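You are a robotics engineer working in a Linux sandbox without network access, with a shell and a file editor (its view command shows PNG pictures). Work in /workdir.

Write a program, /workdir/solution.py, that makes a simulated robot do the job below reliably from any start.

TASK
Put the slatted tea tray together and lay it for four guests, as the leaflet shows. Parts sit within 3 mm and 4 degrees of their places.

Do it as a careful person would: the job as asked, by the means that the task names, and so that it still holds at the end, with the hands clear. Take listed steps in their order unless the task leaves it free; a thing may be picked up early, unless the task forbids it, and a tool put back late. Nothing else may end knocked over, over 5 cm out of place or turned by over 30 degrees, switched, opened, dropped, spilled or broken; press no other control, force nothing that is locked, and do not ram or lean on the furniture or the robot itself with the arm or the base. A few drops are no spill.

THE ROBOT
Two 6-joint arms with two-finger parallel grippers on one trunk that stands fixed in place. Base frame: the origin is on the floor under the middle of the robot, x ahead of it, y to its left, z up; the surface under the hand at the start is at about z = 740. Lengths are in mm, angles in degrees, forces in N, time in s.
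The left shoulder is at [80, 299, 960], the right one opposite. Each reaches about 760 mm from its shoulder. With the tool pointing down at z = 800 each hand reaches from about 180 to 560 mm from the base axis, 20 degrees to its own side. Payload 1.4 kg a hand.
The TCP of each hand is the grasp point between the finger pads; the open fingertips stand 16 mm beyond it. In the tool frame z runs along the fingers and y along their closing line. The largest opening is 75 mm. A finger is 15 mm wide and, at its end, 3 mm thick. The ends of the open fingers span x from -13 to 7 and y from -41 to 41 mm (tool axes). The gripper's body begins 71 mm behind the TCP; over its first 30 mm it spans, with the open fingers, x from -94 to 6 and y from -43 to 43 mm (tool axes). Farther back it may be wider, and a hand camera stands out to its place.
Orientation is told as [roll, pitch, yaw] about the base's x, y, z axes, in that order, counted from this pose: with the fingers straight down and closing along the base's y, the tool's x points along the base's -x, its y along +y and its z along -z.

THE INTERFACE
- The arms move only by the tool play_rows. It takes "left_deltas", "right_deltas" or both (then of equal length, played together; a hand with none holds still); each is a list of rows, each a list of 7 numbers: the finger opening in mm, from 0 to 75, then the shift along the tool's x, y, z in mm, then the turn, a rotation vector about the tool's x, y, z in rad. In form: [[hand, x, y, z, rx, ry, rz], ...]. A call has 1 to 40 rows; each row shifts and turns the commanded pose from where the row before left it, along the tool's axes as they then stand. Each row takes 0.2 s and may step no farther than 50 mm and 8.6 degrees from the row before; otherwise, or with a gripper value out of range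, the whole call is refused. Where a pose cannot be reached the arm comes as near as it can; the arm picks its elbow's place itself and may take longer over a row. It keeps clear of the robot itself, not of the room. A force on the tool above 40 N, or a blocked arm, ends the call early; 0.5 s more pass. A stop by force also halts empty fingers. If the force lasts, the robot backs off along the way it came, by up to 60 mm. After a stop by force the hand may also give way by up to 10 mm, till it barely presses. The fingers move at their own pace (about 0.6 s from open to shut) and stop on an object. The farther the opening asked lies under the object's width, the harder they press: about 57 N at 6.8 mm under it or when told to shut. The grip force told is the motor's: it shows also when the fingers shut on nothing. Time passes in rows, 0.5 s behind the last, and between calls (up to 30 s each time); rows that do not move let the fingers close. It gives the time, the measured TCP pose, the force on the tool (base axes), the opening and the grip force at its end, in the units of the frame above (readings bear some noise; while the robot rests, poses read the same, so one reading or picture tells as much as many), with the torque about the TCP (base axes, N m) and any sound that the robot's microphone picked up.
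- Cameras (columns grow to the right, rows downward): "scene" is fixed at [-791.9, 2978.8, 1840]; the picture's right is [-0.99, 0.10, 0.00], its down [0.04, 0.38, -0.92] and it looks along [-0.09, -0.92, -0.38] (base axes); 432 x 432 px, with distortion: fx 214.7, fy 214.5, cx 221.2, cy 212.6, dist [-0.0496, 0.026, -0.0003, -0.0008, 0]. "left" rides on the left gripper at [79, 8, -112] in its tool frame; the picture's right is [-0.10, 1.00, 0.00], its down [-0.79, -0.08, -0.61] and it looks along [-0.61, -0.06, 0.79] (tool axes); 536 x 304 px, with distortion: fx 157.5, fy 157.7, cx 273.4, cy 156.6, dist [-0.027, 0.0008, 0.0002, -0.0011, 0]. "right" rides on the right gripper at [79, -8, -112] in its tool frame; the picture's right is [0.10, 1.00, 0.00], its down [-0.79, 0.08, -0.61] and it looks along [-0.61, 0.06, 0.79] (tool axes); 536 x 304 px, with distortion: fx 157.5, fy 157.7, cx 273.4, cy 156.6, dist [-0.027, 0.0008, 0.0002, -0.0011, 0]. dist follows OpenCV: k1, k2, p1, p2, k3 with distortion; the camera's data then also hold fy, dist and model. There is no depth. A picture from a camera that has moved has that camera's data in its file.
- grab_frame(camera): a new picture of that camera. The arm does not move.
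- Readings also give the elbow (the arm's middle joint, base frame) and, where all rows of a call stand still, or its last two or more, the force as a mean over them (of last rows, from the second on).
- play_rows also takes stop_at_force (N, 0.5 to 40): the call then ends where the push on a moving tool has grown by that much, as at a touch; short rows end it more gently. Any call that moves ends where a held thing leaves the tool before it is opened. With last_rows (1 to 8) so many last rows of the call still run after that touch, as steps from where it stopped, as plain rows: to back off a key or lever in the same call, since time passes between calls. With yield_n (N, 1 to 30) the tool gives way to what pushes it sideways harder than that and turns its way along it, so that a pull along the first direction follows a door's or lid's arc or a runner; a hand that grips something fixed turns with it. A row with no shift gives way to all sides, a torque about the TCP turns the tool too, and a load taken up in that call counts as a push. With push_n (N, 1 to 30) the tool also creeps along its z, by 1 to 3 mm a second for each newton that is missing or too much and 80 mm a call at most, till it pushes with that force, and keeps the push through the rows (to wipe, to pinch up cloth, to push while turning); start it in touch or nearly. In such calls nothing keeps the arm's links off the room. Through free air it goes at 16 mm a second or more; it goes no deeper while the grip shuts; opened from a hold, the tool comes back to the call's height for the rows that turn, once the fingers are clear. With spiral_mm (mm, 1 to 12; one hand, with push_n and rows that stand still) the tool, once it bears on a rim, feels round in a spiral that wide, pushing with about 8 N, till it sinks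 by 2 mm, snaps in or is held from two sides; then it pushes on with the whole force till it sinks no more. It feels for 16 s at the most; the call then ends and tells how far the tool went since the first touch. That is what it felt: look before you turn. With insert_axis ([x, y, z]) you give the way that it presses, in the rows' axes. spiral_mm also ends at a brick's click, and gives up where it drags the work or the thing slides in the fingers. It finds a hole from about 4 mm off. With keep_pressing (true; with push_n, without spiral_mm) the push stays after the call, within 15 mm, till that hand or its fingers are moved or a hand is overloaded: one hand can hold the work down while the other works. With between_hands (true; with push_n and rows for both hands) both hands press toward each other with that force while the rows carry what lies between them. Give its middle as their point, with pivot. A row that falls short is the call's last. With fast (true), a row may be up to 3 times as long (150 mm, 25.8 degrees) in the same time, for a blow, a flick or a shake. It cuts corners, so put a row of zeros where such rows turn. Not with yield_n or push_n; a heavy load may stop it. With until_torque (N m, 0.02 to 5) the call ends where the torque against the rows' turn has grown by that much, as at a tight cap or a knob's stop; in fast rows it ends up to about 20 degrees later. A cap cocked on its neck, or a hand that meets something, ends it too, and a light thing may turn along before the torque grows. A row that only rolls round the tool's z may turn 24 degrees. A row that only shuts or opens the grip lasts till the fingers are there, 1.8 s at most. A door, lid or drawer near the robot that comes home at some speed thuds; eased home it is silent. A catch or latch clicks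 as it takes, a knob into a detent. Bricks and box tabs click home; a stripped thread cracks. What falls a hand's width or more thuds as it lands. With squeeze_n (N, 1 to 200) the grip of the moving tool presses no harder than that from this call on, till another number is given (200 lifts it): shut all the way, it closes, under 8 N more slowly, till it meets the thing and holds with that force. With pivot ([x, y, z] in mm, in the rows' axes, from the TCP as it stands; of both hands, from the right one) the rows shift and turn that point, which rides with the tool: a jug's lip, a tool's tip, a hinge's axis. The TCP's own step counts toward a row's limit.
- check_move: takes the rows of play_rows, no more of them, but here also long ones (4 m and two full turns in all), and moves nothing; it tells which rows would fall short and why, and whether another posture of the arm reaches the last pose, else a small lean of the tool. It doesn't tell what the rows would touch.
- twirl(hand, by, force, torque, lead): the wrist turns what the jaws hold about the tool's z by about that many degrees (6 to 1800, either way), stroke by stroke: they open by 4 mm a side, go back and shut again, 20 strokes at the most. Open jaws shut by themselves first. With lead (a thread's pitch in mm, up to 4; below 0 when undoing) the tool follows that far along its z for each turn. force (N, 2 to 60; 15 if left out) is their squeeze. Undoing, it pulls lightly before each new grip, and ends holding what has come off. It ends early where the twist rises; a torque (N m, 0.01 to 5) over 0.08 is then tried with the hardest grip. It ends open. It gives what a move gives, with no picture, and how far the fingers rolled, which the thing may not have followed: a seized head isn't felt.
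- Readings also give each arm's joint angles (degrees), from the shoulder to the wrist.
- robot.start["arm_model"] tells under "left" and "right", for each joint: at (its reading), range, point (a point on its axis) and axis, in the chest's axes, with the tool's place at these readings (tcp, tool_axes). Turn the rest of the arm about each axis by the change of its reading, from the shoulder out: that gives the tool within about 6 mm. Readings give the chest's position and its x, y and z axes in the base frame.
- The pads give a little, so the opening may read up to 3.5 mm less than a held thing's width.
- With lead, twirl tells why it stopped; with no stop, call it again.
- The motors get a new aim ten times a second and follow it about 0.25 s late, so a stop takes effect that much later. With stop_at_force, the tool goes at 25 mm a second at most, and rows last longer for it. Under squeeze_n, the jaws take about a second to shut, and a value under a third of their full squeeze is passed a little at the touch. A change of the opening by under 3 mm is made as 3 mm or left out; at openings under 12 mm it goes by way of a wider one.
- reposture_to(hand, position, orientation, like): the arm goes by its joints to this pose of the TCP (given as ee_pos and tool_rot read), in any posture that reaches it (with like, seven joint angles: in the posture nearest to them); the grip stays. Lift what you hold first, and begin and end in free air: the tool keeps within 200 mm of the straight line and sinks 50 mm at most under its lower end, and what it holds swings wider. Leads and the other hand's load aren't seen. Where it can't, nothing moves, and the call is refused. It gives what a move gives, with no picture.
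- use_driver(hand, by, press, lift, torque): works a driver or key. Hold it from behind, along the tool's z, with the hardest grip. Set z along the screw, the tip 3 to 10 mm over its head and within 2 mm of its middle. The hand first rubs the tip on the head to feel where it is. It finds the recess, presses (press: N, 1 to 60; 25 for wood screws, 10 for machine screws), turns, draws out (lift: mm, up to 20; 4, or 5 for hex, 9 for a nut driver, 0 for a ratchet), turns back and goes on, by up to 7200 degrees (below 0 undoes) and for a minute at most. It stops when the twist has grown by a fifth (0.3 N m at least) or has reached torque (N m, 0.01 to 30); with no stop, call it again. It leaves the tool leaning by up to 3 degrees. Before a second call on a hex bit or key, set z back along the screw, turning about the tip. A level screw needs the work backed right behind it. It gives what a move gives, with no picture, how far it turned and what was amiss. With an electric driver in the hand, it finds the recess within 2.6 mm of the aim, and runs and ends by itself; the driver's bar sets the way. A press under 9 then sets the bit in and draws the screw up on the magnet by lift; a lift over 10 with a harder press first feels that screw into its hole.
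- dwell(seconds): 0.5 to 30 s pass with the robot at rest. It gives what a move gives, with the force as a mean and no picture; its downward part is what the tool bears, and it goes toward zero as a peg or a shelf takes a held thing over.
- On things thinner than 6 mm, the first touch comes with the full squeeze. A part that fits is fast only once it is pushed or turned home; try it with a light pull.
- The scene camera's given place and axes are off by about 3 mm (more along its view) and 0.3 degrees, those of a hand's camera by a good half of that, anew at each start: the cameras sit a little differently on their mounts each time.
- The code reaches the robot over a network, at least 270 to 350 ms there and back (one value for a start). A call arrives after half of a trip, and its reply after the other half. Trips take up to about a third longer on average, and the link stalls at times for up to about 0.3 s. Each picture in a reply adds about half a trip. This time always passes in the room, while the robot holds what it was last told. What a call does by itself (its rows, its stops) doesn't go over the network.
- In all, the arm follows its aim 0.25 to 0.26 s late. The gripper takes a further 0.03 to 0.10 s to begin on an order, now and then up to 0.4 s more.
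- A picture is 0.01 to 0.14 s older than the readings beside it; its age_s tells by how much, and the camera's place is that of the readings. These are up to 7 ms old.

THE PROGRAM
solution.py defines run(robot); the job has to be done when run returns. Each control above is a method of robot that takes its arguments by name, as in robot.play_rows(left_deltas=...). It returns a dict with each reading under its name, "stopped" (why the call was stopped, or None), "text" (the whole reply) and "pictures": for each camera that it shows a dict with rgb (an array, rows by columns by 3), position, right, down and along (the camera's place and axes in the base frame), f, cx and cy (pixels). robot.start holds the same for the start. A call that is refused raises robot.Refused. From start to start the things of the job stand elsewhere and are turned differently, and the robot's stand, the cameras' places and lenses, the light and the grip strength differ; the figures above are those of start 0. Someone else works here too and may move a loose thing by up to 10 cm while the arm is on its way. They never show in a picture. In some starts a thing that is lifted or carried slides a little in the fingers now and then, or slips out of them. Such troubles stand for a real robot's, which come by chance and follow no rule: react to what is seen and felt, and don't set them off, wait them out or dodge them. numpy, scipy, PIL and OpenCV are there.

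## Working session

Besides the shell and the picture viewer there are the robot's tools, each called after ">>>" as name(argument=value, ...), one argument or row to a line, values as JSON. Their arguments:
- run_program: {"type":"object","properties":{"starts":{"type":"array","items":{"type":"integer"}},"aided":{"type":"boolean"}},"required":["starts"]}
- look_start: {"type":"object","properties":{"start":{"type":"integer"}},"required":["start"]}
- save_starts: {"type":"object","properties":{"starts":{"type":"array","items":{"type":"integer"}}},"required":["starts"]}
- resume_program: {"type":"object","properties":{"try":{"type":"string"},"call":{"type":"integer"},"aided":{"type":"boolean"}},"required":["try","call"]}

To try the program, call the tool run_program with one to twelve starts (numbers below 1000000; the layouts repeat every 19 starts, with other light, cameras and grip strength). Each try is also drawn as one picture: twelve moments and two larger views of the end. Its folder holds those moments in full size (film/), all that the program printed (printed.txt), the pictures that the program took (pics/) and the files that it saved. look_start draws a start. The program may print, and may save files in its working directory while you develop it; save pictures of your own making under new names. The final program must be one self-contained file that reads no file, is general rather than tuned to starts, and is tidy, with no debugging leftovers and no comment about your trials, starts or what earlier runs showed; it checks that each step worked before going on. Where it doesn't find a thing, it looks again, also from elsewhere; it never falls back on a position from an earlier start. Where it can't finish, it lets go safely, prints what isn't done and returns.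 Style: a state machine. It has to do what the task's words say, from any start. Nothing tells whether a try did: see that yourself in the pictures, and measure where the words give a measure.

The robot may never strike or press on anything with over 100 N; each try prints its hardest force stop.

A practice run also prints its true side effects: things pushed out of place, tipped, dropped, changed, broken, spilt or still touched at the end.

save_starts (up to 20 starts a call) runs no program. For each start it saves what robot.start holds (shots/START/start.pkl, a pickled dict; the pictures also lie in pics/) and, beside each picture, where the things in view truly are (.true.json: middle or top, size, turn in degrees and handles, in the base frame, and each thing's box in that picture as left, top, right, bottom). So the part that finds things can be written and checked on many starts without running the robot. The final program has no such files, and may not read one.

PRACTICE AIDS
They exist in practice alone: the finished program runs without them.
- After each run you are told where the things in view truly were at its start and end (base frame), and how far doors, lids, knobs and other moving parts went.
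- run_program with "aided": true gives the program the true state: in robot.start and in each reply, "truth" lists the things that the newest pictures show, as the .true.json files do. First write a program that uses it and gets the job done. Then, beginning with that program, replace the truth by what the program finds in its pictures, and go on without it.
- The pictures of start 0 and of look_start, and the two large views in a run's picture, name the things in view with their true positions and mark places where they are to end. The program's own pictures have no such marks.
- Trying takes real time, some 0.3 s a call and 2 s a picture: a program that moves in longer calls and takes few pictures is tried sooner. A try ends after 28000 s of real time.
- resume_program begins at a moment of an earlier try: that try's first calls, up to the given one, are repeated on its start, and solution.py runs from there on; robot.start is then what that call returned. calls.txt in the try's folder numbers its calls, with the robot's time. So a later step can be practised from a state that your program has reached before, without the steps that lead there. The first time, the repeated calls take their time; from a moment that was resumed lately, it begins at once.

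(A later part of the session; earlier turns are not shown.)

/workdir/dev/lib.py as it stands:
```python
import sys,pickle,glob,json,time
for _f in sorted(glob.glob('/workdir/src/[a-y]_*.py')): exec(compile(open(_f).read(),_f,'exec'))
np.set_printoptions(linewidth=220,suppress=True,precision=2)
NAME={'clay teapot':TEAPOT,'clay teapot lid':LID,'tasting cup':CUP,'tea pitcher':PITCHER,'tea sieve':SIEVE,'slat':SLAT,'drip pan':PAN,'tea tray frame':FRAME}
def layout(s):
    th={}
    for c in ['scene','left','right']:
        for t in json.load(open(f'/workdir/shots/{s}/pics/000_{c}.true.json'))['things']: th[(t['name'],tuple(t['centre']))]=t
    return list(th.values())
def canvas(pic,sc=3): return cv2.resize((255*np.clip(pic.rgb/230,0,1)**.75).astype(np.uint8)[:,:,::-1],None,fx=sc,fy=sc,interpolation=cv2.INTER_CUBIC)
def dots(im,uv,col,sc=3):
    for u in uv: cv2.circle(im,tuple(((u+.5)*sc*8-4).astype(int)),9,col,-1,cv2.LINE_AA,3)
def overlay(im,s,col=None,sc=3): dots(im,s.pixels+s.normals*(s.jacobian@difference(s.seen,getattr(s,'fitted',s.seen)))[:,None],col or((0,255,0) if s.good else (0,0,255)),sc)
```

```bash
cd /workdir && cat src/a_geometry.py src/b_shapes.py
```

```text
"""Put the slatted tea tray together and lay it for four guests.

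The hand cameras keep a model of the table up to date by fitting the parts' outlines to each picture; the same fit
calibrates the arms. A planner picks arm and grasp for each part, and a state machine works through the leaflet.
Lengths are in mm, angles in degrees, poses are 4 x 4 matrices in the base frame.
"""
from itertools import product
from typing import NamedTuple

import cv2
import numpy as np
from scipy.spatial.transform import Rotation

TABLE = 740.0
UP = np.array([0.0, 0.0, 1.0])


# ---------------------------------------------------------------------------------------------------------- geometry

def turn(axis, degrees):
    """Rotation matrices about a coordinate axis."""
    angle = np.radians(degrees)
    j, k = (axis + 1) % 3, (axis + 2) % 3
    R = np.zeros(np.shape(angle) + (3, 3))
    R[..., axis, axis] = 1
    R[..., j, j] = R[..., k, k] = np.cos(angle)
    R[..., k, j] = np.sin(angle)
    R[..., j, k] = -np.sin(angle)
    return R


def pose(position=(0, 0, 0), R=np.eye(3)):
    position = np.asarray(position, float)
    T = np.zeros(np.broadcast_shapes(position.shape[:-1], R.shape[:-2]) + (4, 4))
    T[..., :3, :3], T[..., :3, 3], T[..., 3, 3] = R, position, 1
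    return T


def flat(x, y, z, yaw=0.0):
    return pose(np.stack(np.broadcast_arrays(x, y, z), -1), turn(2, yaw))


def inverse(T):
    R = np.swapaxes(T[..., :3, :3], -1, -2)
    return pose(-(R @ T[..., :3, 3:])[..., 0], R)


def apply(T, points):
    return points @ np.swapaxes(T[..., :3, :3], -1, -2) + T[..., None, :3, 3]


def raised(T, height):
    return flat(0, 0, height) @ T


def nudge(x):
    """The pose made by a shift and a rotation vector."""
    return pose(x[:3], Rotation.from_rotvec(np.array(x[3:], float), degrees=True).as_matrix())


def difference(A, B):
    """Shift and rotation vector that lead from pose A to pose B, in A's axes."""
    D = inverse(A) @ B
    return np.r_[D[:3, 3], Rotation.from_matrix(D[:3, :3]).as_rotvec(degrees=True)]


def heading(T):
    return np.degrees(np.arctan2(T[..., 1, 0] - T[..., 0, 1], T[..., 0, 0] + T[..., 1, 1]))


def lean(T):
    return np.degrees(np.arccos(np.clip(T[..., 2, 2], -1, 1)))


def upright(T):
    return flat(*T[:3, 3], heading(T))


def wrap(angle, period=360.0):
    return (angle + period / 2) % period - period / 2


def length(v):
    return np.sqrt((v * v).sum(-1))


def unit(v):
    return v / (length(v)[..., None] + 1e-12)


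def resample(corners, step):
    """Points at even distances along a polyline, and its direction there."""
    corners = np.array(corners, float)
    run = np.r_[0, np.cumsum(length(np.diff(corners, axis=0)))]
    n = max(1, round(run[-1] / step))
    at = (np.arange(n) + 0.5) * run[-1] / n
    before, here, after = (np.stack([np.interp(at + d, run, c) for c in corners.T], -1) for d in (-step, 0, step))
    return here, unit(after - before)


# ------------------------------------------------------------------------------------------------------------ shapes
# An edge is a row of: point, tangent, outward direction, and colour weights under which inside is brighter than outside.

POINT, TANGENT, OUTWARD, CONTRAST = slice(0, 3), slice(3, 6), slice(6, 9), slice(9, 12)
YELLOW, SHADED_YELLOW, DARK_RED, STEEL = (0.4, 0.7, -0.7), (-0.3, 1.3, -1.15), (-0.3, -0.9, 0.7), (-0.6, 0.0, 0.9)
CLAY, PALE, GREEN, BRIGHT, DARK = (1.1, -1.5, 0.1), (0.0, 0.3, 0.5), (-1.0, 0.7, 0.3), (0.25, 0.25, 0.25), (-0.3, -0.3, -0.3)
COLOUR = {YELLOW: "yellow", DARK_RED: "red", STEEL: "grey", CLAY: "red", GREEN: "green", DARK: "grey"}


def edges(points, tangents, outward, contrast):
    return np.hstack(np.broadcast_arrays(points, tangents, np.array(outward, float), np.array(contrast, float)))


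def line(a, b, outward, contrast, step=5.0):
    return edges(*resample([a, b], step), outward, contrast)


def rectangle(x, y, z, contrast, corner=2.0, step=5.0):
    return np.vstack([line((corner - x, s * y, z), (x - corner, s * y, z), (0, s, 0), contrast, step) for s in (-1, 1)]
                     + [line((s * x, corner - y, z), (s * x, y - corner, z), (s, 0, 0), contrast, step) for s in (-1, 1)])


def facing(E, eye):
    return ((eye - E[:, POINT]) * E[:, OUTWARD]).sum(1) > 0


def loop(radius, z, n=40):
    """Points and tangents round the z axis; the radius is a number or a function of the angle."""
    def at(angle):
        r = radius(wrap(angle)) if callable(radius) else radius
        return np.c_[r * np.cos(np.radians(angle)), r * np.sin(np.radians(angle)), np.full(n, z)]
    angle = np.arange(n) * 360.0 / n
    return at(angle), unit(at(angle + 1) - at(angle - 1))


def tube(curve, thickness, eye, side, contrast):
    """One side of the outline of a round bar that follows a curve; on a loop, side 1 is the outer one."""
    points, tangents = curve
    outward = side * unit(np.cross(tangents, eye - points))
    return edges(points + outward * np.reshape(thickness, (-1, 1)), tangents, outward, contrast)


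def box_distance(P, middle, half):
    d = np.abs(P - middle) - half
    return length(np.maximum(d, 0)) + np.minimum(d.max(-1), 0)


class Lathe:
    """A solid of revolution, given as (radius, height) from the bottom up."""

    def __init__(self, *profile):
        self.r, self.z = np.array(profile, float).T
        self.samples, along = resample(profile, 1.0)
        self.normals = np.c_[along[:, 1], -along[:, 0]]

    def distance(self, P):
        slope = np.interp(P[..., 2], self.samples[:, 1], np.maximum(self.normals[:, 0], 0.6))
        side = (length(P[..., :2]) - np.interp(P[..., 2], self.z, self.r)) * slope
        ends = np.maximum(P[..., 2] - self.z[-1], self.z[0] - P[..., 2])
        return np.hypot(np.maximum(side, 0), np.maximum(ends, 0)) + np.minimum(np.maximum(side, ends), 0)

    def outline(self, eye, contrast, step=3.5):
        (r, z), (nr, nz) = self.samples.T, self.normals.T
        cosine = (nr * r + nz * (z - eye[2])) / (nr * length(eye[:2]) + 1e-9)
        seen = (np.abs(cosine) < 0.985) & (z > 3)
        rows = [np.zeros((0, 12))]
        for side in (-1, 1) if seen.sum() > 2 else ():
            angle = np.arctan2(eye[1], eye[0]) + side * np.arccos(cosine[seen])
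            ring = np.c_[np.cos(angle), np.sin(angle)]
            points, normals = np.c_[ring * r[seen, None], z[seen]], np.c_[ring * nr[seen, None], nz[seen]]
            run = np.r_[0, np.cumsum(length(np.diff(points, axis=0)))]
            keep = np.unique(run // step, return_index=True)[1]
            rows.append(edges(points, unit(np.cross(normals, eye - points)), normals, contrast)[keep])
        return np.vstack(rows)


class Shape:
    """A kind of part, standing on z = 0. Its period is the turn after which it looks the same (0: any turn), its waist
    the height of the middle of what one sees of it, and its skin a grid of points on its upper side. In its place it
    may cover the rim of another kind."""
    count, period, covers = 1, 0, ()

    def __init__(self):
        x, y = (np.linspace(-h, h, int(h / 0.75) + 1) for h in self.half)
        skin = np.stack(np.meshgrid(x, y, self.height + 1.0), -1).reshape(-1, 3)
        falling = np.arange(len(skin))
        while len(falling):
            gap = self.distance(skin[falling])
            falling = falling[(gap > 0.3) & (skin[falling, 2] > 0)]
            skin[falling, 2] -= np.maximum(0.25, 0.8 * self.distance(skin[falling]))
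        self.skin = skin[skin[:, 2] > 0]

    def backs(self, E, eye, T=np.eye(4)):
        """Which edges the eye sees in front of this shape; T leads from their axes to the shape's."""
        points = apply(T, E[:, POINT] + E[:, OUTWARD])[:, None]
        return self.distance(points + unit(points - eye) * np.arange(5.0, 60, 5)[:, None]).min(1, initial=1.0) < 0

    def rim(self, curve, thickness, eye):
        E = tube(curve, thickness, eye, 1, self.contrast)
        own = self.backs(E, eye)
        E[own, POINT] -= 0.35 * E[own, OUTWARD]
        E[own, CONTRAST] = BRIGHT
        return E

    def flanks(self, E, eye):
        return E[~self.backs(E, eye)]


class Frame(Shape):
    name, half, height, waist, period, contrast = "frame", (136, 88), 48, 24, 180, DARK_RED
    inner, ledge, ledge_top, floor = (120.3, 80.4), 69.5, 36.0, 7.8

    def __init__(self):
        super().__init__()
        ledges = [line((x - 14, s * self.ledge, self.ledge_top), (x + 14, s * self.ledge, self.ledge_top), (0, s, 0), BRIGHT, 9)
                  for x in range(-100, 101, 40) for s in (-1, 1)]
        inner = np.vstack([rectangle(*self.inner, self.height - 0.4, BRIGHT, 4, 7), *ledges])
        inner[:, OUTWARD] *= -1
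        self.brinks = np.vstack([inner, rectangle(135.8, 88.2, self.height - 0.4, BRIGHT, 4, 9)])

    def distance(self, P):
        block = box_distance(P, (0, 0, self.height / 2), (*self.half, self.height / 2))
        well = box_distance(P, (0, 0, self.floor + 500), (self.inner[0], self.ledge, 500))
        pockets = box_distance(P, (0, 0, self.ledge_top + 500), (*self.inner, 500))
        return np.maximum(block, -np.minimum(well, pockets))

    def outline(self, eye):
        """The border against the table, and the edges at which a light top meets a dark wall."""
        top, foot = (rectangle(135.6, 88.1, z, self.contrast, 4, 7) for z in (self.height - 0.4, 0.4))
        brinks = self.brinks[(unit(eye - self.brinks[:, POINT]) * self.brinks[:, OUTWARD]).sum(1) > 0.15]
        return np.vstack([top[~facing(top, eye)], foot[facing(foot, eye)], brinks])


class Pan(Shape):
    name, half, height, waist, period, contrast = "drip pan", (117, 67), 25, 20, 180, STEEL
    wall, fin = 22.5, (29.0, 3.0)

    def distance(self, P):
        walls = box_distance(P[..., :2], 0, self.half) + 0.3 * (self.wall - P[..., 2])
        shell = np.maximum(np.maximum(walls, np.abs(P[..., 2] - self.wall / 2) - self.wall / 2), np.minimum(-walls, P[..., 2]) - 2)
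        return np.minimum(shell, box_distance(P, (0, 0, self.height / 2), (*self.fin, self.height / 2)))

    def outline(self, eye):
        return rectangle(*self.half, self.wall, self.contrast, 14, 6)


class Slat(Shape):
    name, half, height, waist, period, contrast, count, covers = "slat", (15, 79), 12, 11, 180, YELLOW, 6, Frame

    def distance(self, P):
        return box_distance(P, (0, 0, self.height / 2), (*self.half, self.height / 2))

    def outline(self, eye):
        E = rectangle(14.85, 78.9, self.height, self.contrast, 2, 5.5)
        shaded = E[(E[:, POINT][:, 1] * np.sign(eye[1]) < -78) & (length(eye) < 220)]
        shaded[:, CONTRAST] = SHADED_YELLOW
        return np.vstack([E, shaded])


class Teapot(Shape):
    name, half, height, waist, period, contrast = "teapot", (59, 29), 57, 27, 360, CLAY
    body = Lathe((17, 0), (24, 6), (27.7, 13), (28.8, 20), (28, 30), (23.7, 43), (19.8, 53), (19.5, 57))
    spout = resample([(25.8, 0, 22), (36, 0, 25), (43.1, 0, 33.9), (47.3, 0, 45.4), (54.2, 0, 54.6)], 3.5)
    handle = resample([(-22.7, 0, 42.8), (-34, 0, 47.5), (-46, 0, 45.7), (-52, 0, 35), (-48.5, 0, 25), (-40.2, 0, 17.6),
                       (-27.5, 0, 15)], 3.5)
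    bars = ((spout, np.linspace(6.5, 3.2, len(spout[0]))), (handle, np.full(len(handle[0]), 3.2)))
    mouth = loop(17.9, 56.4, 28)

    def distance(self, P):
        d = self.body.distance(P)
        for (points, _), thickness in self.bars:
            d = np.minimum(d, (length(P[..., None, :] - points[::2]) - thickness[::2]).min(-1))
        return d

    def outline(self, eye):
        bars = [tube(curve, thickness, eye, side, CLAY) for curve, thickness in self.bars for side in (-1, 1)]
        return np.vstack([self.flanks(np.vstack([self.body.outline(eye, CLAY)] + bars), eye),
                          self.flanks(tube(self.mouth, 1.3, eye, 1, CLAY), eye), tube(self.mouth, 1.3, eye, -1, (0.7, 0, 0))])


class Pitcher(Shape):
    name, half, height, waist, period, contrast = "pitcher", (32, 28), 66, 36, 360, GREEN
    body = Lathe((19, 0), (22.4, 6), (26.6, 14), (28.1, 22), (26.9, 34), (25.5, 48), (24.6, 57), (25.5, 66))
    mouth = loop(lambda angle: 24.3 + 6.1 * np.exp(-(angle / 17) ** 2), 66.3, 56)

    def distance(self, P):
        return np.minimum(self.body.distance(P), length(P - (27, 0, 62)) - 4)

    def outline(self, eye):
        inner = tube(self.mouth, 1.5, eye, -1, BRIGHT)
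        return np.vstack([self.flanks(self.body.outline(eye, GREEN), eye), self.rim(self.mouth, 1.2, eye),
                          inner[inner[:, POINT][:, :2] @ unit(eye[:2]) > -5]])


class Sieve(Shape):
    name, half, height, waist, contrast, covers, plug = "sieve", (29, 29), 26, 25, STEEL, Pitcher, 14
    body = Lathe((16, 0), (19, 13.5), (27.5, 14.5), (29, 26))
    mouth = loop(28.6, 26.3, 44)

    def distance(self, P):
        return self.body.distance(P)

    def outline(self, eye):
        return tube(self.mouth, 0.7, eye, 1, STEEL)


class Lid(Shape):
    name, half, height, waist, contrast, covers, plug = "lid", (21, 21), 29, 11, CLAY, Teapot, 8
    body = Lathe((15.5, 0), (15.5, 8), (21, 8.2), (21, 10.5), (5, 17), (4.5, 18), (6, 21), (6, 26), (4, 29))
    brim, dome = loop(19.9, 8.8, 36), loop(12, 14, 12)[0]

    def distance(self, P):
        return self.body.distance(P)

    def outline(self, eye):
        ray = unit(eye - (0, 0, 23))
        across = unit(np.cross(UP, ray))
        angle = np.radians(np.linspace(-60, 60, 7))[:, None]
        outward = np.cos(angle) * np.cross(across, ray) + np.sin(angle) * across
        return np.vstack([tube(self.brim, 1.2, eye, 1, CLAY), edges((0, 0, 23) + 7 * outward, np.cross(ray, outward), outward, DARK)])


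class Cup(Shape):
    name, half, height, waist, contrast, count = "cup", (24, 24), 32, 23, STEEL, 4
    body = Lathe((12.5, 0), (12.5, 3), (16.9, 6), (21, 12), (21.4, 20), (22.7, 27), (24.2, 32))
    mouth = loop(23.1, 32.2, 36)

    def distance(self, P):
        return self.body.distance(P)

    def outline(self, eye):
        return np.vstack([self.flanks(self.body.outline(eye, STEEL), eye), self.rim(self.mouth, 1.2, eye)])


SHAPES = FRAME, PAN, SLAT, TEAPOT, PITCHER, SIEVE, LID, CUP = (
    Frame(), Pan(), Slat(), Teapot(), Pitcher(), Sieve(), Lid(), Cup())


class Gripper:
    """A gripper in its tool frame; the right one mirrors the left. A section is (z, least x, most x, least y, most y)."""
    contrast = DARK

    def __init__(self, sign):
        self.sign = sign

    def solids(self, opening):
        """Both fingers, the rack, the body, the wrist and the camera, each as the corners of a run of sections."""
        h = opening / 2
        finger = np.array([(16, -5, 6.5, h, h + 3), (-10, -23, 6.5, h, h + 7.7), (-51, -53, 6.5, h, h + 25),
                           (-70, -94, 6.5, h, h + 25)])
        solids = [finger, finger * (1, 1, 1, -1, -1), [(-62, -12, 5, h - 35, h), (-75, -12, 5, h - 35, h)],
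                  [(-71, -94, 4, -37, 43), (-92, -94, 4, -37, 43), (-135, -76, -12, -32, 32)],
                  [(-135, -80, -8, -36, 36), (-215, -105, 5, -50, 50)],
                  [(-100, 64, 86, -8, 24), (-118, 64, 96, -8, 24), (-145, -10, 80, -16, 24)]]
        return [np.array([[(x0, y0, z), (x1, y0, z), (x1, y1, z), (x0, y1, z)] for z, x0, x1, y0, y1 in solid])
                * (1, self.sign, 1) for solid in solids]

    def cloud(self, opening):
        """Points all over the surface, denser towards the fingertips."""
        points = []
        for solid in self.solids(opening):
            for a, b in zip(solid, solid[1:]):
                step = 5 if a[0, 2] > 0 else 12 if a[0, 2] > -50 else 22
                for share in np.linspace(0, 1, int(abs(a[0, 2] - b[0, 2]) / step) + 2):
                    ring = a + (b - a) * share
                    points += [np.linspace(p, q, int(length(p - q) / step) + 1, endpoint=False)
                               for p, q in zip(ring, np.roll(ring, -1, 0))]
        return np.unique(np.vstack(points).round(1), axis=0)

    def outline(self, eye):
        """What the hand's own camera sees of the wide open gripper."""
        E = np.vstack([line(a, b, outward, DARK, 3.0) for a, b, outward in GRIPPER_EDGES])
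        E[:, 1:9:3] *= self.sign
        return E

    def distance(self, P):
        return np.full(P.shape[:-1], np.inf)


GRIPPER_EDGES = (
    ((6.2, -40.8, 14.8), (6.2, -44.7, -7.2), (0, -1, 0)), ((6.2, -46.0, -12.2), (6.2, -62.1, -50.7), (0, -1, 0)),
    ((6.2, 40.9, 14.8), (6.2, 44.8, -7.2), (0, 1, 0)), ((6.2, 46.1, -12.2), (6.2, 60.2, -46.2), (0, 1, 0)),
    ((6.2, -39.4, 16.3), (6.2, -37.8, 16.3), (0, 0, 1)), ((6.2, 39.8, 16.3), (6.2, 38.2, 16.3), (0, 0, 1)),
    ((-6.8, -36.5, 10.3), (-42.8, -37.1, -39.2), (0, 1, 0)), ((-8.8, 36.9, 6.8), (-32.8, 37.5, -29.2), (0, -1, 0)),
    ((2.2, -63.6, -60.7), (-28.8, -63.4, -60.7), (0, -1, 0)), ((2.2, 62.2, -69.2), (-22.8, 62.1, -69.2), (0, 1, 0)),
    ((6.2, 61.4, -51.2), (6.2, 61.4, -66.2), (0, 1, 0)), ((5.2, 2.3, -65.2), (5.2, 2.6, -71.2), (0, -1, 0)),
    ((5.2, 6.2, -62.2), (5.2, 24.2, -62.1), (0, 0, 1)), ((3.2, -17.8, -71.9), (3.2, 0.2, -71.9), (0, 0, 1)))


def hidden(shape, points, eye, margin):
    """Which points the shape hides from the eye, or nearly so; all are in the shape's own axes."""
    way = eye - points
    way[np.abs(way) < 1e-6] = 1e-6
    low, high = np.r_[-np.array(shape.half), 0] - 2, np.r_[shape.half, shape.height] + 2
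    a, b = (low - points) / way, (high - points) / way
    first = np.maximum(np.minimum(a, b).max(1), 3 / length(way))
    last = np.minimum(np.maximum(a, b).min(1), 1)
    hit = np.flatnonzero(first < last)
    share = first[hit, None] + (last - first)[hit, None] * np.linspace(0, 1, 16) ** 1.5
    allowed = np.minimum(margin, 0.15 * share * length(way)[hit, None] - 1.2)
    result = np.zeros(len(points), bool)
    result[hit] = (shape.distance(points[hit, None] + way[hit, None] * share[..., None]) < allowed).any(1)
    return result
```

```bash
cd /workdir && cat src/c_vision.py; ls dev; ls
```

```text
# ------------------------------------------------------------------------------------------------------------ vision

WOOD = np.array([128.0, 112.0, 92.0], np.float32)


def chroma(rgb):
    """Redness (against green) and coolness (blue against red) of each pixel."""
    r, g, b = np.moveaxis(np.log(rgb), -1, 0)
    return r - g + 0.85 * (b - g), b - r


class Picture:
    """A hand camera's picture, with its colours balanced on the table's wood and the gripper masked out."""

    def __init__(self, shot, wood):
        self.focal, self.middle = np.array([shot["f"], shot["fy"]]), np.array([shot["cx"], shot["cy"]])
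        self.distortion = np.array(shot["dist"], float)
        rgb = shot["rgb"].astype(np.float32)
        self.size = np.array(rgb.shape[1::-1])
        soft = cv2.GaussianBlur(rgb, (0, 0), 1.0) + 2
        redness, coolness = chroma(soft)
        brown = (np.abs(redness + 0.025) < 0.07) & (np.abs(coolness + 0.4) < 0.27)
        self.wood = np.median(soft[brown], 0) if brown.sum() > 1500 else wood
        self.rgb = cv2.GaussianBlur(rgb, (0, 0), 0.6) * (WOOD / self.wood)
        redness, coolness = chroma(soft / self.wood)
        self.light = soft[..., 1] / self.wood[1]
        self.colours = {"red": (redness > 0.09) & (coolness < 0.45),
                        "yellow": (redness < -0.07) & (coolness < 0.2) & (self.light > 0.9),
                        "green": (redness < -0.15) & (coolness > 0.22),
                        "grey": (np.abs(redness) < 0.09) & (coolness > 0.25),
                        "wood": (np.abs(redness) < 0.06) & (np.abs(coolness) < 0.2) & (self.light > 0.45)}
        self.blind, self.opening, self.mount = np.zeros(rgb.shape[:2], np.uint8), 0.0, np.eye(4)

    def project(self, Q):
        xy = Q[..., :2] / np.maximum(Q[..., 2:], 1.0)
        k1, k2, p1, p2, k3 = self.distortion
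        x, y = xy[..., 0], xy[..., 1]
        r2 = np.minimum(x * x + y * y, 8)
        bend = np.stack([2 * p1 * x * y + p2 * (r2 + 2 * x * x), p1 * (r2 + 2 * y * y) + 2 * p2 * x * y], -1)
        return (xy * (1 + r2 * (k1 + r2 * (k2 + r2 * k3)))[..., None] + bend) * self.focal + self.middle

    def rays(self, pixels):
        rays = np.c_[(pixels - self.middle) / self.focal, np.ones(len(pixels))] * 100
        for _ in range(6):
            rays[:, :2] += (pixels - self.project(rays)) / self.focal * 100
        return unit(rays)

    def paint(self, image, Q, value):
        """Fill the convex hull of points, given in the camera's axes."""
        Q = Q[Q[:, 2] > 10]
        if len(Q) > 2:
            corners = np.clip(self.project(Q), -3000, 3000).round().astype(np.int32)
            cv2.fillConvexPoly(image, cv2.convexHull(corners), value)

    def mask(self, gripper, opening, mount):
        self.opening, self.mount = opening, mount
        for solid in gripper.solids(opening)[:4]:
            for a, b in zip(solid, solid[1:]):
                self.paint(self.blind, apply(inverse(mount), np.vstack([a, b])), 1)
        self.blind = cv2.dilate(self.blind, np.ones((7, 7), np.uint8))

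    def lookup(self, image, pixels):
        at = np.clip(pixels.round(), 0, self.size - 1).astype(int)
        return image[at[..., 1], at[..., 0]]

    def shows(self, Q):
        pixels = self.project(Q)
        inside = (Q[:, 2] > 20) & (pixels > 3).all(1) & (pixels < self.size - 4).all(1)
        x, y, z = apply(self.mount, Q).T
        between_fingers = (np.abs(y) < self.opening / 2 - 1) & (self.opening > 25) & (x > -35) & (z > -45) & (z < 5)
        in_front = (x > 8) & (z < 10) | between_fingers
        return inside & (in_front | (self.lookup(self.blind, pixels) == 0))

    def steps(self, pixels, normals, contrast, reach):
        """The three likeliest colour steps along each normal: their offsets and their heights."""
        offsets = np.arange(-reach - 1, reach + 1.01, 0.5)
        across = pixels[:, None] + offsets[:, None] * normals[:, None]
        along = normals[:, None, ::-1] * (1, -1)
        colours = sum(cv2.remap(self.rgb, (across + k * along).astype(np.float32), None, cv2.INTER_CUBIC,
                                borderMode=cv2.BORDER_REPLICATE) for k in (-1, 0, 1)) / 3
        profile = (colours * contrast[:, None]).sum(2)
        fall = profile[:, :-2] - profile[:, 2:]
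        before, here, after = fall[:, :-2], fall[:, 1:-1], fall[:, 2:]
        height = np.where((here >= before) & (here > after) & (here > 2.5), here, 0)
        place = offsets[2:-2] + 0.25 * (before - after) / np.minimum(before - 2 * here + after, -1e-6)
        best = np.argsort(-np.sqrt(height) / (1 + (offsets[2:-2] / reach) ** 2), axis=1)[:, :3]
        return np.take_along_axis(place * (height > 0), best, 1), np.take_along_axis(height, best, 1)


class Sighting:
    """A shape at a pose in the camera's axes, and how well the picture bears it out."""

    def __init__(self, shape, seen):
        self.shape, self.seen, self.fitted = shape, seen, seen
        self.eye = inverse(seen)[:3, 3]
        self.edges = shape.outline(self.eye)

    def trace(self, picture, others):
        """Keep the edges in view, and find how they move in the picture when the shape moves."""
        E = self.edges
        Q = apply(self.seen, E[:, POINT])
        keep = picture.shows(Q)
        if not isinstance(self.shape, Gripper):
            keep &= ~hidden(self.shape, E[:, POINT], self.eye, -0.7)
        for shape, back in others:
            if keep.any():
                keep[keep] = ~hidden(shape, apply(back, Q[keep]), back[:3, 3], 1.5)
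            if isinstance(self.shape, shape.covers):
                keep &= shape.distance(apply(back, Q)) > 3.5
            if self.shape is LID and shape is TEAPOT:
                backed = shape.backs(E, back[:3, 3], back @ self.seen) & (E[:, CONTRAST] == CLAY).all(1)
                E[backed, POINT] -= 0.7 * E[backed, OUTWARD]
                E[backed, CONTRAST] = PALE
        self.share = keep.mean()
        self.edges = E = E[keep]
        Q = apply(self.seen, E[:, POINT])
        self.pixels = picture.project(Q)
        slope = np.stack([picture.project(Q + 0.01 * axis) - self.pixels for axis in self.seen[:3, :3].T], -1) * 100
        along, outward = (slope @ E[:, TANGENT, None])[..., 0], (slope @ E[:, OUTWARD, None])[..., 0]
        self.normals = unit(along[:, ::-1] * (1, -1))
        self.normals *= np.where((self.normals * outward).sum(1) < 0, -1, 1)[:, None]
        self.flow = np.concatenate([slope, np.radians(np.cross(E[:, None, POINT], slope))], -1)
        self.jacobian = (self.normals[:, None] @ self.flow)[:, 0]
        self.weight = np.minimum(1, 1.3 * length(along))

    def judge(self, picture, offset, weight, found):
        """Sum the edges up into what they say about the pose, and into the share that agrees in the worst direction."""
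        J = self.jacobian
        self.information, self.pull = J.T @ (J * weight[:, None]), J.T @ (weight * offset)
        self.amount = self.weight.sum()
        planar = J[:, [0, 1, 5]] * (1, 1, 60 / max(self.shape.half)) if hasattr(self.shape, "half") else J[:, :3]
        whole, agreeing = (planar.T @ (planar * w[:, None]) + 0.3 * np.eye(3) for w in (self.weight, self.weight * found))
        self.support = np.linalg.eigvals(np.linalg.solve(whole, agreeing)).real.min()
        self.agreement = (self.weight * found).sum() / (self.amount + 1e-6)
        colour = picture.colours[COLOUR[self.shape.contrast]]
        border = (self.edges[:, CONTRAST] == self.shape.contrast).all(1)
        inside, outside = (picture.lookup(colour, (self.pixels + d * self.normals)[border]) for d in (-2.5, 3))
        self.inside, self.outside = (a.sum() / (len(a) + 1e-6) for a in (inside, outside))
        self.hollow = self.shape is LID and np.median(picture.lookup(picture.light, picture.project(apply(self.seen, LID.dome)))) < 0.33

    @property
    def good(self):
        return self.amount > 6 and self.support > 0.33 and self.agreement > 0.5 and not self.hollow


def rough_alignment(picture, sightings, covariance):
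    """The likely motion that best lays the outlines round patches of their own colour."""
    root = np.linalg.cholesky(covariance + 1e-6 * np.eye(len(covariance)))
    rng, probes = np.random.default_rng(0), []
    stride = 1 + sum(len(s.pixels) for s in sightings) // 250
    for i, s in enumerate(sightings):
        image = cv2.blur(picture.colours[COLOUR[s.shape.contrast]].astype(np.float32), (5, 5))
        probes.append((image, s.pixels[::stride], s.normals[::stride], s.flow[::stride] @ root[6 * i:6 * i + 6]))
    flow = np.vstack([p[3].reshape(-1, len(root)) for p in probes])
    axes = np.linalg.svd(flow, full_matrices=False)[2][:6].T
    best = np.zeros((1, axes.shape[1]))
    for count, spread in ((1500, 1.0), (600, 0.3), (400, 0.12)):
        tries = np.vstack([best, best[rng.integers(len(best), size=count)] + spread * rng.normal(size=(count, best.shape[1]))])
        score = -0.6 * (tries ** 2).sum(1)
        for image, pixels, normals, flow in probes:
            moved = pixels + np.moveaxis(flow @ axes @ tries.T, -1, 0)
            score += (picture.lookup(image, moved - 2.5 * normals) - picture.lookup(image, moved + 2.5 * normals)).sum(1)
        best = tries[np.argsort(-score)[:12]]
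    return root @ axes @ best[0]


def align(picture, guesses, covariance, others=()):
    """Fit outlines to a picture. Guesses and others are (shape, pose in the camera's axes); others only hide things."""
    n = len(guesses)
    x = np.zeros(6 * n)

    def traced():
        sightings = [Sighting(shape, seen @ nudge(x[6 * i:6 * i + 6])) for i, (shape, seen) in enumerate(guesses)]
        backs = [(s.shape, inverse(s.seen)) for s in sightings] + [(shape, inverse(seen)) for shape, seen in others]
        for i, s in enumerate(sightings):
            s.trace(picture, backs[:i] + backs[i + 1:])
        return sightings, np.concatenate([np.full(len(s.pixels), i) for i, s in enumerate(sightings)])

    sightings, owner = traced()
    if len(owner) < 6:
        for s in sightings:
            s.judge(picture, *np.zeros((3, len(s.pixels))))
        return sightings
    blocks = covariance.reshape(n, 6, n, 6)[np.arange(n), :, np.arange(n)]
    doubt = np.concatenate([np.sqrt(((s.jacobian @ b) * s.jacobian).sum(1)) for s, b in zip(sightings, blocks)])
    if np.median(doubt) > 3:
        x = rough_alignment(picture, sightings, covariance)
        sightings, owner = traced()
    for stage, width in enumerate((np.clip(np.percentile(doubt, 90), 1.5, 3.5), 1.2)):
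        if stage:
            sightings, owner = traced()
        if not len(owner):
            break
        J, pixels, normals, density = (np.concatenate([getattr(s, a) for s in sightings])
                                       for a in ("jacobian", "pixels", "normals", "weight"))
        contrast = np.vstack([s.edges[:, CONTRAST] for s in sightings])
        places, heights = picture.steps(pixels, normals, contrast, round(2.5 * width))
        trust = (heights / (heights + 5)) ** 2 * np.sqrt(heights / (heights.max(1, keepdims=True) + 1e-6))
        full = np.zeros((len(J), n, 6))
        full[np.arange(len(J)), owner] = J
        full, start = full.reshape(len(J), -1), x.copy()
        for blur in np.geomspace(width, 0.7, 9):
            miss = places - (full @ (x - start))[:, None]
            likely = trust / (1 + (miss / blur) ** 2 / 3) ** 3
            offset = (likely * places).sum(1) / (likely.sum(1) + 1e-9)
            weight = density * likely.sum(1) / (likely.sum(1) + 0.15) / blur ** 2
            information = full.T @ (full * weight[:, None])
            x = covariance @ np.linalg.solve(np.eye(6 * n) + information @ covariance,
                                             full.T @ (weight * offset) + information @ start)
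    for i, s in enumerate(sightings):
        if not len(owner):
            s.judge(picture, *np.zeros((3, 0)))
            continue
        own = owner == i
        found = ((np.abs(miss[own]) < 0.8 + 0.4 * length(J[own, :3])[:, None]) & (heights[own] > 3)).any(1)
        s.judge(picture, offset[own], weight[own], found)
        s.fitted = s.seen @ nudge((x - start)[6 * i:6 * i + 6])
    return sightings

ba.py
base.py
col.py
crop.py
crops.py
errs.py
ex1.py
ex2.py
ex3.py
ex4.py
exlib.py
flex.py
fr.py
gfit.py
held.py
kfit.py
kin.py
leaf.py
leaf2.py
lib.py
mapv.py
mount.py
moves.py
old_solution.py
ortho.py
pin.py
plan.py
poses.py
replay.py
res.py
runlib.py
selfv.py
sh.py
st.py
stack.py
sub.py
sync.py
t1.py
t2.py
tomo.py
top.py
vis0.py
build.py
dev
list_truth.py
mont.py
pics
runs
shots
show.py
showlog.py
solution.py
src
start0
v
```

```bash
cd /workdir && ls runs | tail -20; cat dev/st.py; cat dev/sub.py; cat build.py; cat dev/plan.py; sed -n 1,60p runs/020_start7/trace.txt | cut -c1-220
```

```text
013_start0
013_start16
013_start5
013_start8
014_start8
015_start8
016_start8
017_start8
018_start8
019_start8
020_start14
020_start18
020_start2
020_start3
020_start4
020_start7
020_start8
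020_start9
021_start3
022_start18
import sys,re
# compact state listing: st.py RUN [from_time] [to_time]
f=f'/workdir/runs/{sys.argv[1]}/trace.txt';a=float(sys.argv[2]) if len(sys.argv)>2 else 0;b=float(sys.argv[3]) if len(sys.argv)>3 else 1e9
t=0;n=0;line='';looks=0
def flush():
    global line
    if line: print(line)
    line=''
for l in open(f):
    if 'stops so far' in l and 'stopped' not in l or 'was stopped' in l: continue
    l=l.rstrip();m=re.match(r'\s*(\d+)s (\w+) ?(.*)',l)
    if m: t=int(m[1])
    k=re.match(r'\s*(\d+) [lr] see',l)
    if k: n=int(k[1])
    if not a<=t<=b: continue
    if m:
        if m[2]=='reach': flush();line=f'{t}s #{n} '+re.sub(r'\s+',' ',m[3])+' |'
        else: line+=f' {m[2]}'
    elif k: line+='.' if 'P' in l.split('see')[1][:8] else '-'
    else: line+=' !'+l.strip()[:110]+'!'
flush()
def sub(f,*pairs):
    f='/workdir/'+f;s=open(f).read()
    for a,b in pairs:
        assert s.count(a)==1,(f,a,s.count(a))
        s=s.replace(a,b)
    open(f,'w').write(s)
def between(f,a,b,new):
    f='/workdir/'+f;s=open(f).read();assert s.count(a)==1,(a,s.count(a));i=s.index(a);j=s.index(b,i+1) if b else len(s);open(f,'w').write(s[:i]+new+s[j:])
import glob,sys
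files=sorted(glob.glob('/workdir/src/[a-y]_*.py'))+([] if 'final' in sys.argv else ['/workdir/src/z_dev.py'])
open('/workdir/solution.py','w').write('\n'.join(open(f).read().rstrip()+'\n' for f in files))
# plan all layouts offline from the truth
from lib import *
class Fake:
    def __init__(s,st): s.start=st
def setup(s):
    st=pickle.load(open(f'shots/{s}/start.pkl','rb'));H=[Hand(Fake(st),k) for k in('left','right')];W=World(H)
    for t in layout(s):
        if t['name'] in NAME:
            p=[p for p in W.of(NAME[t['name']]) if p.local is None]
            if p: p[0].local=flat(*t['centre'][:2],740,t['yaw']);W.occupied[cells_under(apply(p[0].pose,p[0].shape.skin),CELL)]=True
    F=apply(inverse(W.frame.pose),W.cells);W.bare[18:]=1;S=np.vstack([apply(inverse(W.frame.pose)@p.pose,p.shape.skin) for p in W.known()]);y0=max(275,S[np.abs(S[:,0])<230][:,1].max()+20);m=(F[...,1]>y0)&(np.abs(F[...,0])<210);W.bare[m]=0;W.white[m]=1
    return W
if __name__=='__main__':
  for s in [int(a) for a in sys.argv[1:]] or range(19):
    W=setup(s);goals=leaflet_steps(W);taken=[];out=[];t0=time.time()
    for g in goals:
        parts=[p for p in W.of(g.shape) if p not in taken and not p.lost]
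        if not parts or g.base.lost: out.append(g.name+':?');continue
        txt=g.name.replace(' ','')[:6]+':'
        for hop in range(3):
            plans={p:Planner(W,p).plan(g.pose) for p in parts};p=min(plans,key=lambda p:plans[p][0]);c,h,gr,k,spot=plans[p]
            if c==np.inf: txt+=f'NONE{p.pose[:2,3]}';break
            G=gr.held[k];A=gr.approach[k];f=GRIPS[g.shape].index(gr);txt+=f"{h.side[0]}{'/abc'[f] if f else ''}{np.sign(-G[:3,0][2])*(180-lean(G)):.0f}"+(f"({c:.0f})" if c>15 else '')
            try:
                h.follow=None;h.opening=gr.opening;h.q=Planner(W).route(h,raised(p.pose@A,gr.entry+40))[-1];h.q=h.joints_for(raised(p.pose@A,35))[0];h.opening=gr.width
                p.parent,p.local=h,inverse(G);P=Planner(W,p);T=g.pose if spot is None else spot;S=P.turn_for(h,T,gr.release);way=P.route(h,raised(T@S@G,g.entry+18));h.q=way[-1];top=h.pose_at(way)[:,2,3].max()-740
                if top>200: txt+=f'^{top:.0f}'
            except Trouble as e: txt+='ROUTE'+('c' if p.parent else 'r');T=g.pose if spot is None else spot;S=np.eye(4)
            p.parent,p.local=None,T@S
            if spot is None: break
            txt+='>';parts=[p]
        p.parent,p.local=g.base,g.place;taken.append(p);out.extend([txt] if '(' in txt or 'N' in txt or 'R' in txt else [])
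    print(s,f'{time.time()-t0:.0f}s',*out)
     0s survey 
      0 l see  8F   
      0 r see  6F   
      5 l see  9F   
      7 l see 10F   
      9 l see  8F   
     11 l see  2    
     14 r see  9F   
     16 r see  9F   
     18 r see  2    
     20 r see  0    
    36s reach drip pan left fam 0 at [379.8 609.5 740. ] tilt 0 to drip pan [370.7 347.1]
     23 l see  8F P1.00   grasp [ 4.   5.3 58.3 -0.3  0.4 -0. ] T[377.0, 614.0, 752.0] -16.0 0
    42s grasp 
     25 l see  6F P1.00   grasp [ 2.7  1.  25.3 -0.2  0.3 -0.3] T[377.0, 614.0, 752.0] -16.0 0
     28 l see  7F P1.00   grasp [ 1.9 -1.2 23.2  0.4  0.3 -0.1] T[377.0, 614.0, 752.0] -16.0 0
     31 l see  7F P1.00   grasp [ 0.3  0.7 24.1 -0.1 -0.1  0.1] T[377.0, 614.0, 752.0] -16.0 0
     33 l see  6F P1.00   grasp [-0.5  1.4 -0.2 -0.4 -0.3  0.1] T[377.0, 614.0, 752.0] -16.0 0
    59s carry width 5.9
     36 l see  7F P1.00   inhand [ 1.8 -0.   2.3  0.3  0.4 -0. ]
     38 l see  5F P1.00   est [ 0.7 -1.4 53.6] yaw -0.6 lean 0.6 TRUE [ 1.   1.  45.7] yaw 0.0 tilt 1 inhand [ 1.8  0.1 -0.7  0.5  0.7 -0.1]
    65s set_down 
     40 l see  5F P1.00   est [ 2.5 -4.7 15.6] yaw 0.0 lean 1.1 TRUE [ 2.  -2.   8.7] yaw 0.0 tilt 1 inhand [ 1.8  0.2 -1.6  0.6  0.8 -0.1]
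     43 l see  5F P1.00   est [-0.  -2.2 16.4] yaw 0.2 lean 0.8 TRUE [-1.   1.   9.7] yaw 0.0 tilt 1 inhand [ 1.8  0.2 -2.   0.6  0.8 -0.1]
     46 l see  5F P1.00   est [-0.8  0.1 19.1] yaw 0.1 lean 0.3 TRUE [-2.   3.  12.7] yaw 0.0 tilt 2 inhand [ 1.8  0.2 -2.3  0.7  0.8 -0.1]
     48 l see  5F P1.00   est [-0.5 -0.3  6.9] yaw 0.1 lean 0.6 TRUE [-2.   3.   0.7] yaw 0.0 tilt 0 inhand [ 1.8  0.  -2.5  1.3  1.2  0.1]
    78s feel_in 
     50 l see  5F P1.00   est [-0.4 -0.8  6. ] yaw 0.2 lean 0.8 TRUE [-2.   3.   0.7] yaw 0.0 tilt 0 inhand [ 1.8 -0.2 -2.8  1.9  1.8  0.4]
     52 l see  5F P1.00   est [-0.2 -0.9 32.3] yaw 0.0 lean 0.5 TRUE [-1.   2.  25.7] yaw 0.0 tilt 2 inhand [ 1.8 -0.  -2.8  1.2  1.8  0.2]
     54 l see  5F P1.00   est [-0.8 -0.2 19.5] yaw -0.0 lean 0.3 TRUE [-1.   3.  12.7] yaw 0.0 tilt 2 inhand [ 1.8  0.1 -2.8  0.9  1.8  0.1]
     56 l see  5F P1.00   est [-0.1 -1.7  6.1] yaw 0.0 lean 0.7 TRUE [ 0.   2.  -0.3] yaw 0.0 tilt 0 inhand [ 1.8 -0.1 -2.9  1.5  2.3  0.2]
    93s feel_in 
     58 l see  5F P1.00   est [-0.3 -2.   5.9] yaw 0.0 lean 0.8 TRUE [0.  2.  0.7] yaw 0.0 tilt 0 inhand [ 1.8 -0.3 -3.   1.8  3.1  0.3]
     60 l see  5F P1.00   est [ 0.2 -2.  29.7] yaw -0.1 lean 0.5 TRUE [ 0.   1.  23.7] yaw 0.0 tilt 2 inhand [ 1.8 -0.1 -2.9  1.1  3.1  0.2]
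     62 l see  5F P1.00   est [ 0.8  0.2 18.9] yaw -0.1 lean 0.1 TRUE [ 1.   3.  12.7] yaw 0.0 tilt 2 inhand [ 1.8 -0.  -2.8  0.9  3.1  0.1]
     64 l see  5F P1.00   est [-0.9 -0.2  6.9] yaw 0.0 lean 0.5 TRUE [-1.   3.   0.7] yaw 0.0 tilt 1 inhand [ 1.8 -0.1 -2.9  1.2  3.5  0.2]
   107s feel_in 
     66 l see  5F P1.00   est [-1.  -0.6  6.2] yaw 0.2 lean 0.7 TRUE [-1.   3.   0.7] yaw 0.0 tilt 0 inhand [ 1.8 -0.3 -2.9  1.6  4.2  0.3]
     68 l see  5F P1.00   est [-0.2 -1.8 31.7] yaw 0.0 lean 0.6 TRUE [ 0.   1.  25.7] yaw 0.0 tilt 2 inhand [ 1.8 -0.1 -2.9  1.   4.3  0.2]
     70 l see  5F P1.00   est [-1.1  0.6 20.6] yaw 0.1 lean 0.2 TRUE [-1.   4.  14.7] yaw 0.0 tilt 2 inhand [ 1.8 -0.1 -2.8  0.7  4.3  0.1]
     73 l see  5F P1.00   est [-0.2 -1.7 17. ] yaw 0.0 lean 0.2 TRUE [-1.   1.  10.7] yaw 0.0 tilt 1 inhand [ 1.8 -0.1 -2.8  0.6  4.2  0.1]
     76 l see  5F P1.00   est [-0.3  0.2 19.3] yaw -0.1 lean 0.2 TRUE [ 0.   3.  12.7] yaw 0.0 tilt 2 inhand [ 1.9 -0.  -2.8  0.6  4.3  0.1]
     78 l see  5F P1.00   est [-0.2 -0.5  6.2] yaw -0.0 lean 0.9 TRUE [ 0.   3.  -0.3] yaw 0.0 tilt 0 inhand [ 1.9 -0.2 -2.9  1.   4.6  0.2]
   129s feel_in 
     80 l see  5F P1.00   est [ 0.2 -0.7  6.1] yaw 0.0 lean 0.9 TRUE [ 0.   3.  -0.3] yaw 0.0 tilt 0 inhand [ 1.9 -0.3 -2.9  1.2  5.5  0.3]
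     82 l see  5F P1.00   est [ 0.6  0.4 31.7] yaw -0.1 lean 0.6 TRUE [ 0.   3.  24.7] yaw 0.0 tilt 1 inhand [ 1.9 -0.2 -2.8  0.8  5.5  0.2]
     84 l see  5F P1.00   est [ 1.9 -0.2 17.9] yaw -0.1 lean 0.3 TRUE [ 2.   3.  11.7] yaw 0.0 tilt 1 inhand [ 1.9 -0.1 -2.8  0.7  5.5  0.2]
     87 l see  5F P1.00   est [-1.3  0.3 19.8] yaw -0.0 lean 0.3 TRUE [-1.   3.  13.7] yaw 0.0 tilt 2 inhand [ 1.9 -0.1 -2.8  0.6  5.5  0.1]
     90 l see  5F P1.00   est [-0.5  0.4 17.1] yaw 0.1 lean 0.2 TRUE [-1.   3.  10.7] yaw 0.0 tilt 2 inhand [ 1.9 -0.1 -2.8  0.5  5.6  0.1]
     92 l see  5F P1.00   est [-0.6 -0.1  7. ] yaw 0.1 lean 0.6 TRUE [0.  3.  0.7] yaw 0.0 tilt 1 inhand [ 1.9 -0.2 -2.8  0.8  5.9  0.1]
   150s feel_in 
     94 l see  5F P1.00   est [ 0.1 -0.6  6.2] yaw 0.1 lean 0.7 TRUE [1.  3.  0.7] yaw 0.0 tilt 0 inhand [ 1.9 -0.4 -2.9  1.3  6.7  0.3]
     96 l see  5F P1.00   est [ 0.2  0.7 30.2] yaw -0.0 lean 0.5 TRUE [ 0.   4.  23.7] yaw 0.0 tilt 1 inhand [ 1.9 -0.2 -2.8  0.7  6.7  0.2]
     98 l see  5F P1.00   est [ 0.7  0.2 20.5] yaw -0.2 lean 0.2 TRUE [ 1.   3.  13.7] yaw 0.0 tilt 2 inhand [ 1.9 -0.2 -2.8  0.6  6.7  0.1]
    100 l see  5F P1.00   est [ 0.5 -0.4  6.9] yaw -0.0 lean 0.5 TRUE [1.  3.  0.7] yaw 0.0 tilt 1 inhand [ 1.9 -0.3 -2.8  0.8  7.2  0.2]
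   165s feel_in 
    102 l see  5F P1.00   est [ 1.  -0.7  6.3] yaw 0.1 lean 0.6 TRUE [1.  3.  0.7] yaw 0.0 tilt 0 inhand [ 1.9 -0.5 -2.9  1.2  8.1  0.2]
    104 l see  5F P1.00   est [ 0.7 -1.3 31.6] yaw 0.0 lean 0.6 TRUE [ 1.   2.  24.7] yaw 0.0 tilt 1 inhand [ 1.9 -0.3 -2.9  0.7  8.2  0. ]
   174s put_aside 
   174s carry width 5.5
```

```bash
cd /workdir && python3 dev/st.py 020_start8 | cut -c1-600 | tail -12; cat dev/runlib.py; cat dev/lib.py
```

```text
34s #20 drip pan left fam 0 at [355.1 584.1 740. ] tilt 0 to drip pan [339.2 341.2] |. grasp.... carry.. set_down....... check..
93s #63 slat 1 left fam 0 at [363.7 66.7 740. ] tilt 0 to slat 1 [341.2 439.5] |. grasp..... carry.. set_down....... check..
156s #108 slat 2 left fam 0 at [285.8 80.3 740.1] tilt 0 to slat 2 [340.1 398.9] |. grasp.. carry.. set_down.. check..
188s #129 slat 3 left fam 0 at [235.8 114.2 740.1] tilt 0 to slat 3 [337.7 359.2] |. grasp.... carry.. set_down....... feel_in......... feel_in.... feel_in......... check..
318s #225 slat 4 left fam 0 at [476.1 73.7 739.9] tilt 0 to slat 4 [335.8 319.3] |. grasp....... carry.. set_down....... feel_in. check..
391s #278 slat 5 left fam 0 at [430. 92.4 740.1] tilt 0 to slat 5 [333.8 279.6] |. grasp..... !TEXT 295 ['stopped in row 6 (left hand): the held thing left the tool; the commanded pose is now the measured ! recover.
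422s #299 slat 5 left fam 0 at [431.9 90.4 740. ] tilt 0 to slat 5 [334. 279.7] |. grasp.... carry.. set_down..... check..
470s #335 slat 6 left fam 0 at [550.1 84. 739.8] tilt 20 to slat 6 [332.1 239.6] |. grasp..... carry.. set_down..... feel_in....... check..
550s #391 pitcher left fam 0 at [671.2 43.9 739.8] tilt 50 to table [455. 105.] |. grasp....---- !TEXT 417 ['stopped in row 6 (left hand): the held thing left the tool; the commanded pose is now the measured ! recover carry-- set_down------------------------------------------------ !TEXT 550 ['stops so far: 1, the hardest at 40 N', 'stopped in row 1 (left hand): the force on the tool passed ! recover- search.
783s #556 pitcher left fam 0 at [418.9 160.4 740. ] tilt 0 to pitcher [370.3 278.6] |. grasp. !grasp: the pitcher is not where it was! recover.
795s #562 pitcher left fam 0 at [457.2 175.3 740. ] tilt 0 to pitcher [370.2 278.3] |- search-.
806s #568 pitcher left fam 0 at [469.6 189.6 740. ] tilt 0 to table [455. 135.] |. grasp......-. carry- put_aside give_up finish !Not done: pitcher, teapot, sieve, lid, cup 1, cup 2, cup 3, cup 4! !SUMMARY troubles 4 [('pitcher', 0), ('teapot', 0), ('sieve', 0), ('lid', 0), ('cup 1', 0), ('cup 2', 0), ('cup!
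from lib import *
from PIL import Image
class Run:
    def __init__(s,name):
        s.dir=f'/workdir/runs/{name}';s.L=pickle.load(open(s.dir+'/log.pkl','rb'));s.looks={l['n']:l for l in s.L['looks'] if l['n']}
        files=sorted([f for f in glob.glob(s.dir+'/pics/*.png') if '/000_' not in f],key=lambda f:int(f.split('/')[-1].split('_')[0]));s.calls=[c for c in s.L['log'] if isinstance(c[2],dict)]
        grabs=[i+1 for i,c in enumerate(s.calls) if c[0]=='grab_frame'];s.file=dict(zip(grabs,files))
        if len(files)!=len(grabs): print('COUNT',len(files),len(grabs))
    def pic(s,n):
        l=s.looks[n];side=l['side'];shot=dict(s.calls[n-1][2]['pictures'][side]);shot['rgb']=np.array(Image.open(s.file[n]).convert('RGB'))
        p=Picture(shot,WOOD);p.mask(Gripper(1 if side=='left' else -1),l['width'],l['mount']);return p
    def parts(s,n):
        by={x.name:x for x in SHAPES};return [(by[a],T,v,lost) for a,T,v,lost in s.looks[n]['parts']]
    def draw(s,n,sc=3,crop=None,mark=True):
        p=s.pic(n);im=canvas(p,sc);back=inverse(s.looks[n]['cam']);P=s.parts(n)
        for i,(sh,T,v,lost) in enumerate(P if mark else []):
            g=Sighting(sh,back@T);g.trace(p,[(a,inverse(back@b)) for j,(a,b,_,l) in enumerate(P) if j!=i and not l]);dots(im,g.pixels,(0,255,0) if v else (0,0,255) if lost else (255,128,0),sc)
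        if crop: im=im[crop[1]*sc:crop[3]*sc,crop[0]*sc:crop[2]*sc]
        return np.ascontiguousarray(im[::-1,::-1])
def sheet(ims,cols,name='v/a.png'):
    while len(ims)%cols: ims.append(np.zeros_like(ims[0]))
    cv2.imwrite('/workdir/'+name,np.vstack([np.hstack(ims[i:i+cols]) for i in range(0,len(ims),cols)]))
if __name__=='__main__':
    R=Run(sys.argv[1]);mode=sys.argv[2];ns=[int(a) for a in sys.argv[3:]]
    ims=[R.draw(n,*((6,(213,90,333,200)) if mode[0]=='c' else (3,(150,50,400,250)) if mode[0]=='m' else (2,None) if mode[0]=='s' else (3,None)),mark=not mode.endswith('-')) for n in ns]
    for im,n in zip(ims,ns): cv2.putText(im,str(n),(5,20),0,.7,(0,255,255),2)
    sheet(ims,min(len(ims),2) if mode[0] in 'cms' else 1)
import sys,pickle,glob,json,time
for _f in sorted(glob.glob('/workdir/src/[a-y]_*.py')): exec(compile(open(_f).read(),_f,'exec'))
np.set_printoptions(linewidth=220,suppress=True,precision=2)
NAME={'clay teapot':TEAPOT,'clay teapot lid':LID,'tasting cup':CUP,'tea pitcher':PITCHER,'tea sieve':SIEVE,'slat':SLAT,'drip pan':PAN,'tea tray frame':FRAME}
def layout(s):
    th={}
    for c in ['scene','left','right']:
        for t in json.load(open(f'/workdir/shots/{s}/pics/000_{c}.true.json'))['things']: th[(t['name'],tuple(t['centre']))]=t
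    return list(th.values())
def canvas(pic,sc=3): return cv2.resize((255*np.clip(pic.rgb/230,0,1)**.75).astype(np.uint8)[:,:,::-1],None,fx=sc,fy=sc,interpolation=cv2.INTER_CUBIC)
def dots(im,uv,col,sc=3):
    for u in uv: cv2.circle(im,tuple(((u+.5)*sc*8-4).astype(int)),9,col,-1,cv2.LINE_AA,3)
def overlay(im,s,col=None,sc=3): dots(im,s.pixels+s.normals*(s.jacobian@difference(s.seen,getattr(s,'fitted',s.seen)))[:,None],col or((0,255,0) if s.good else (0,0,255)),sc)
```

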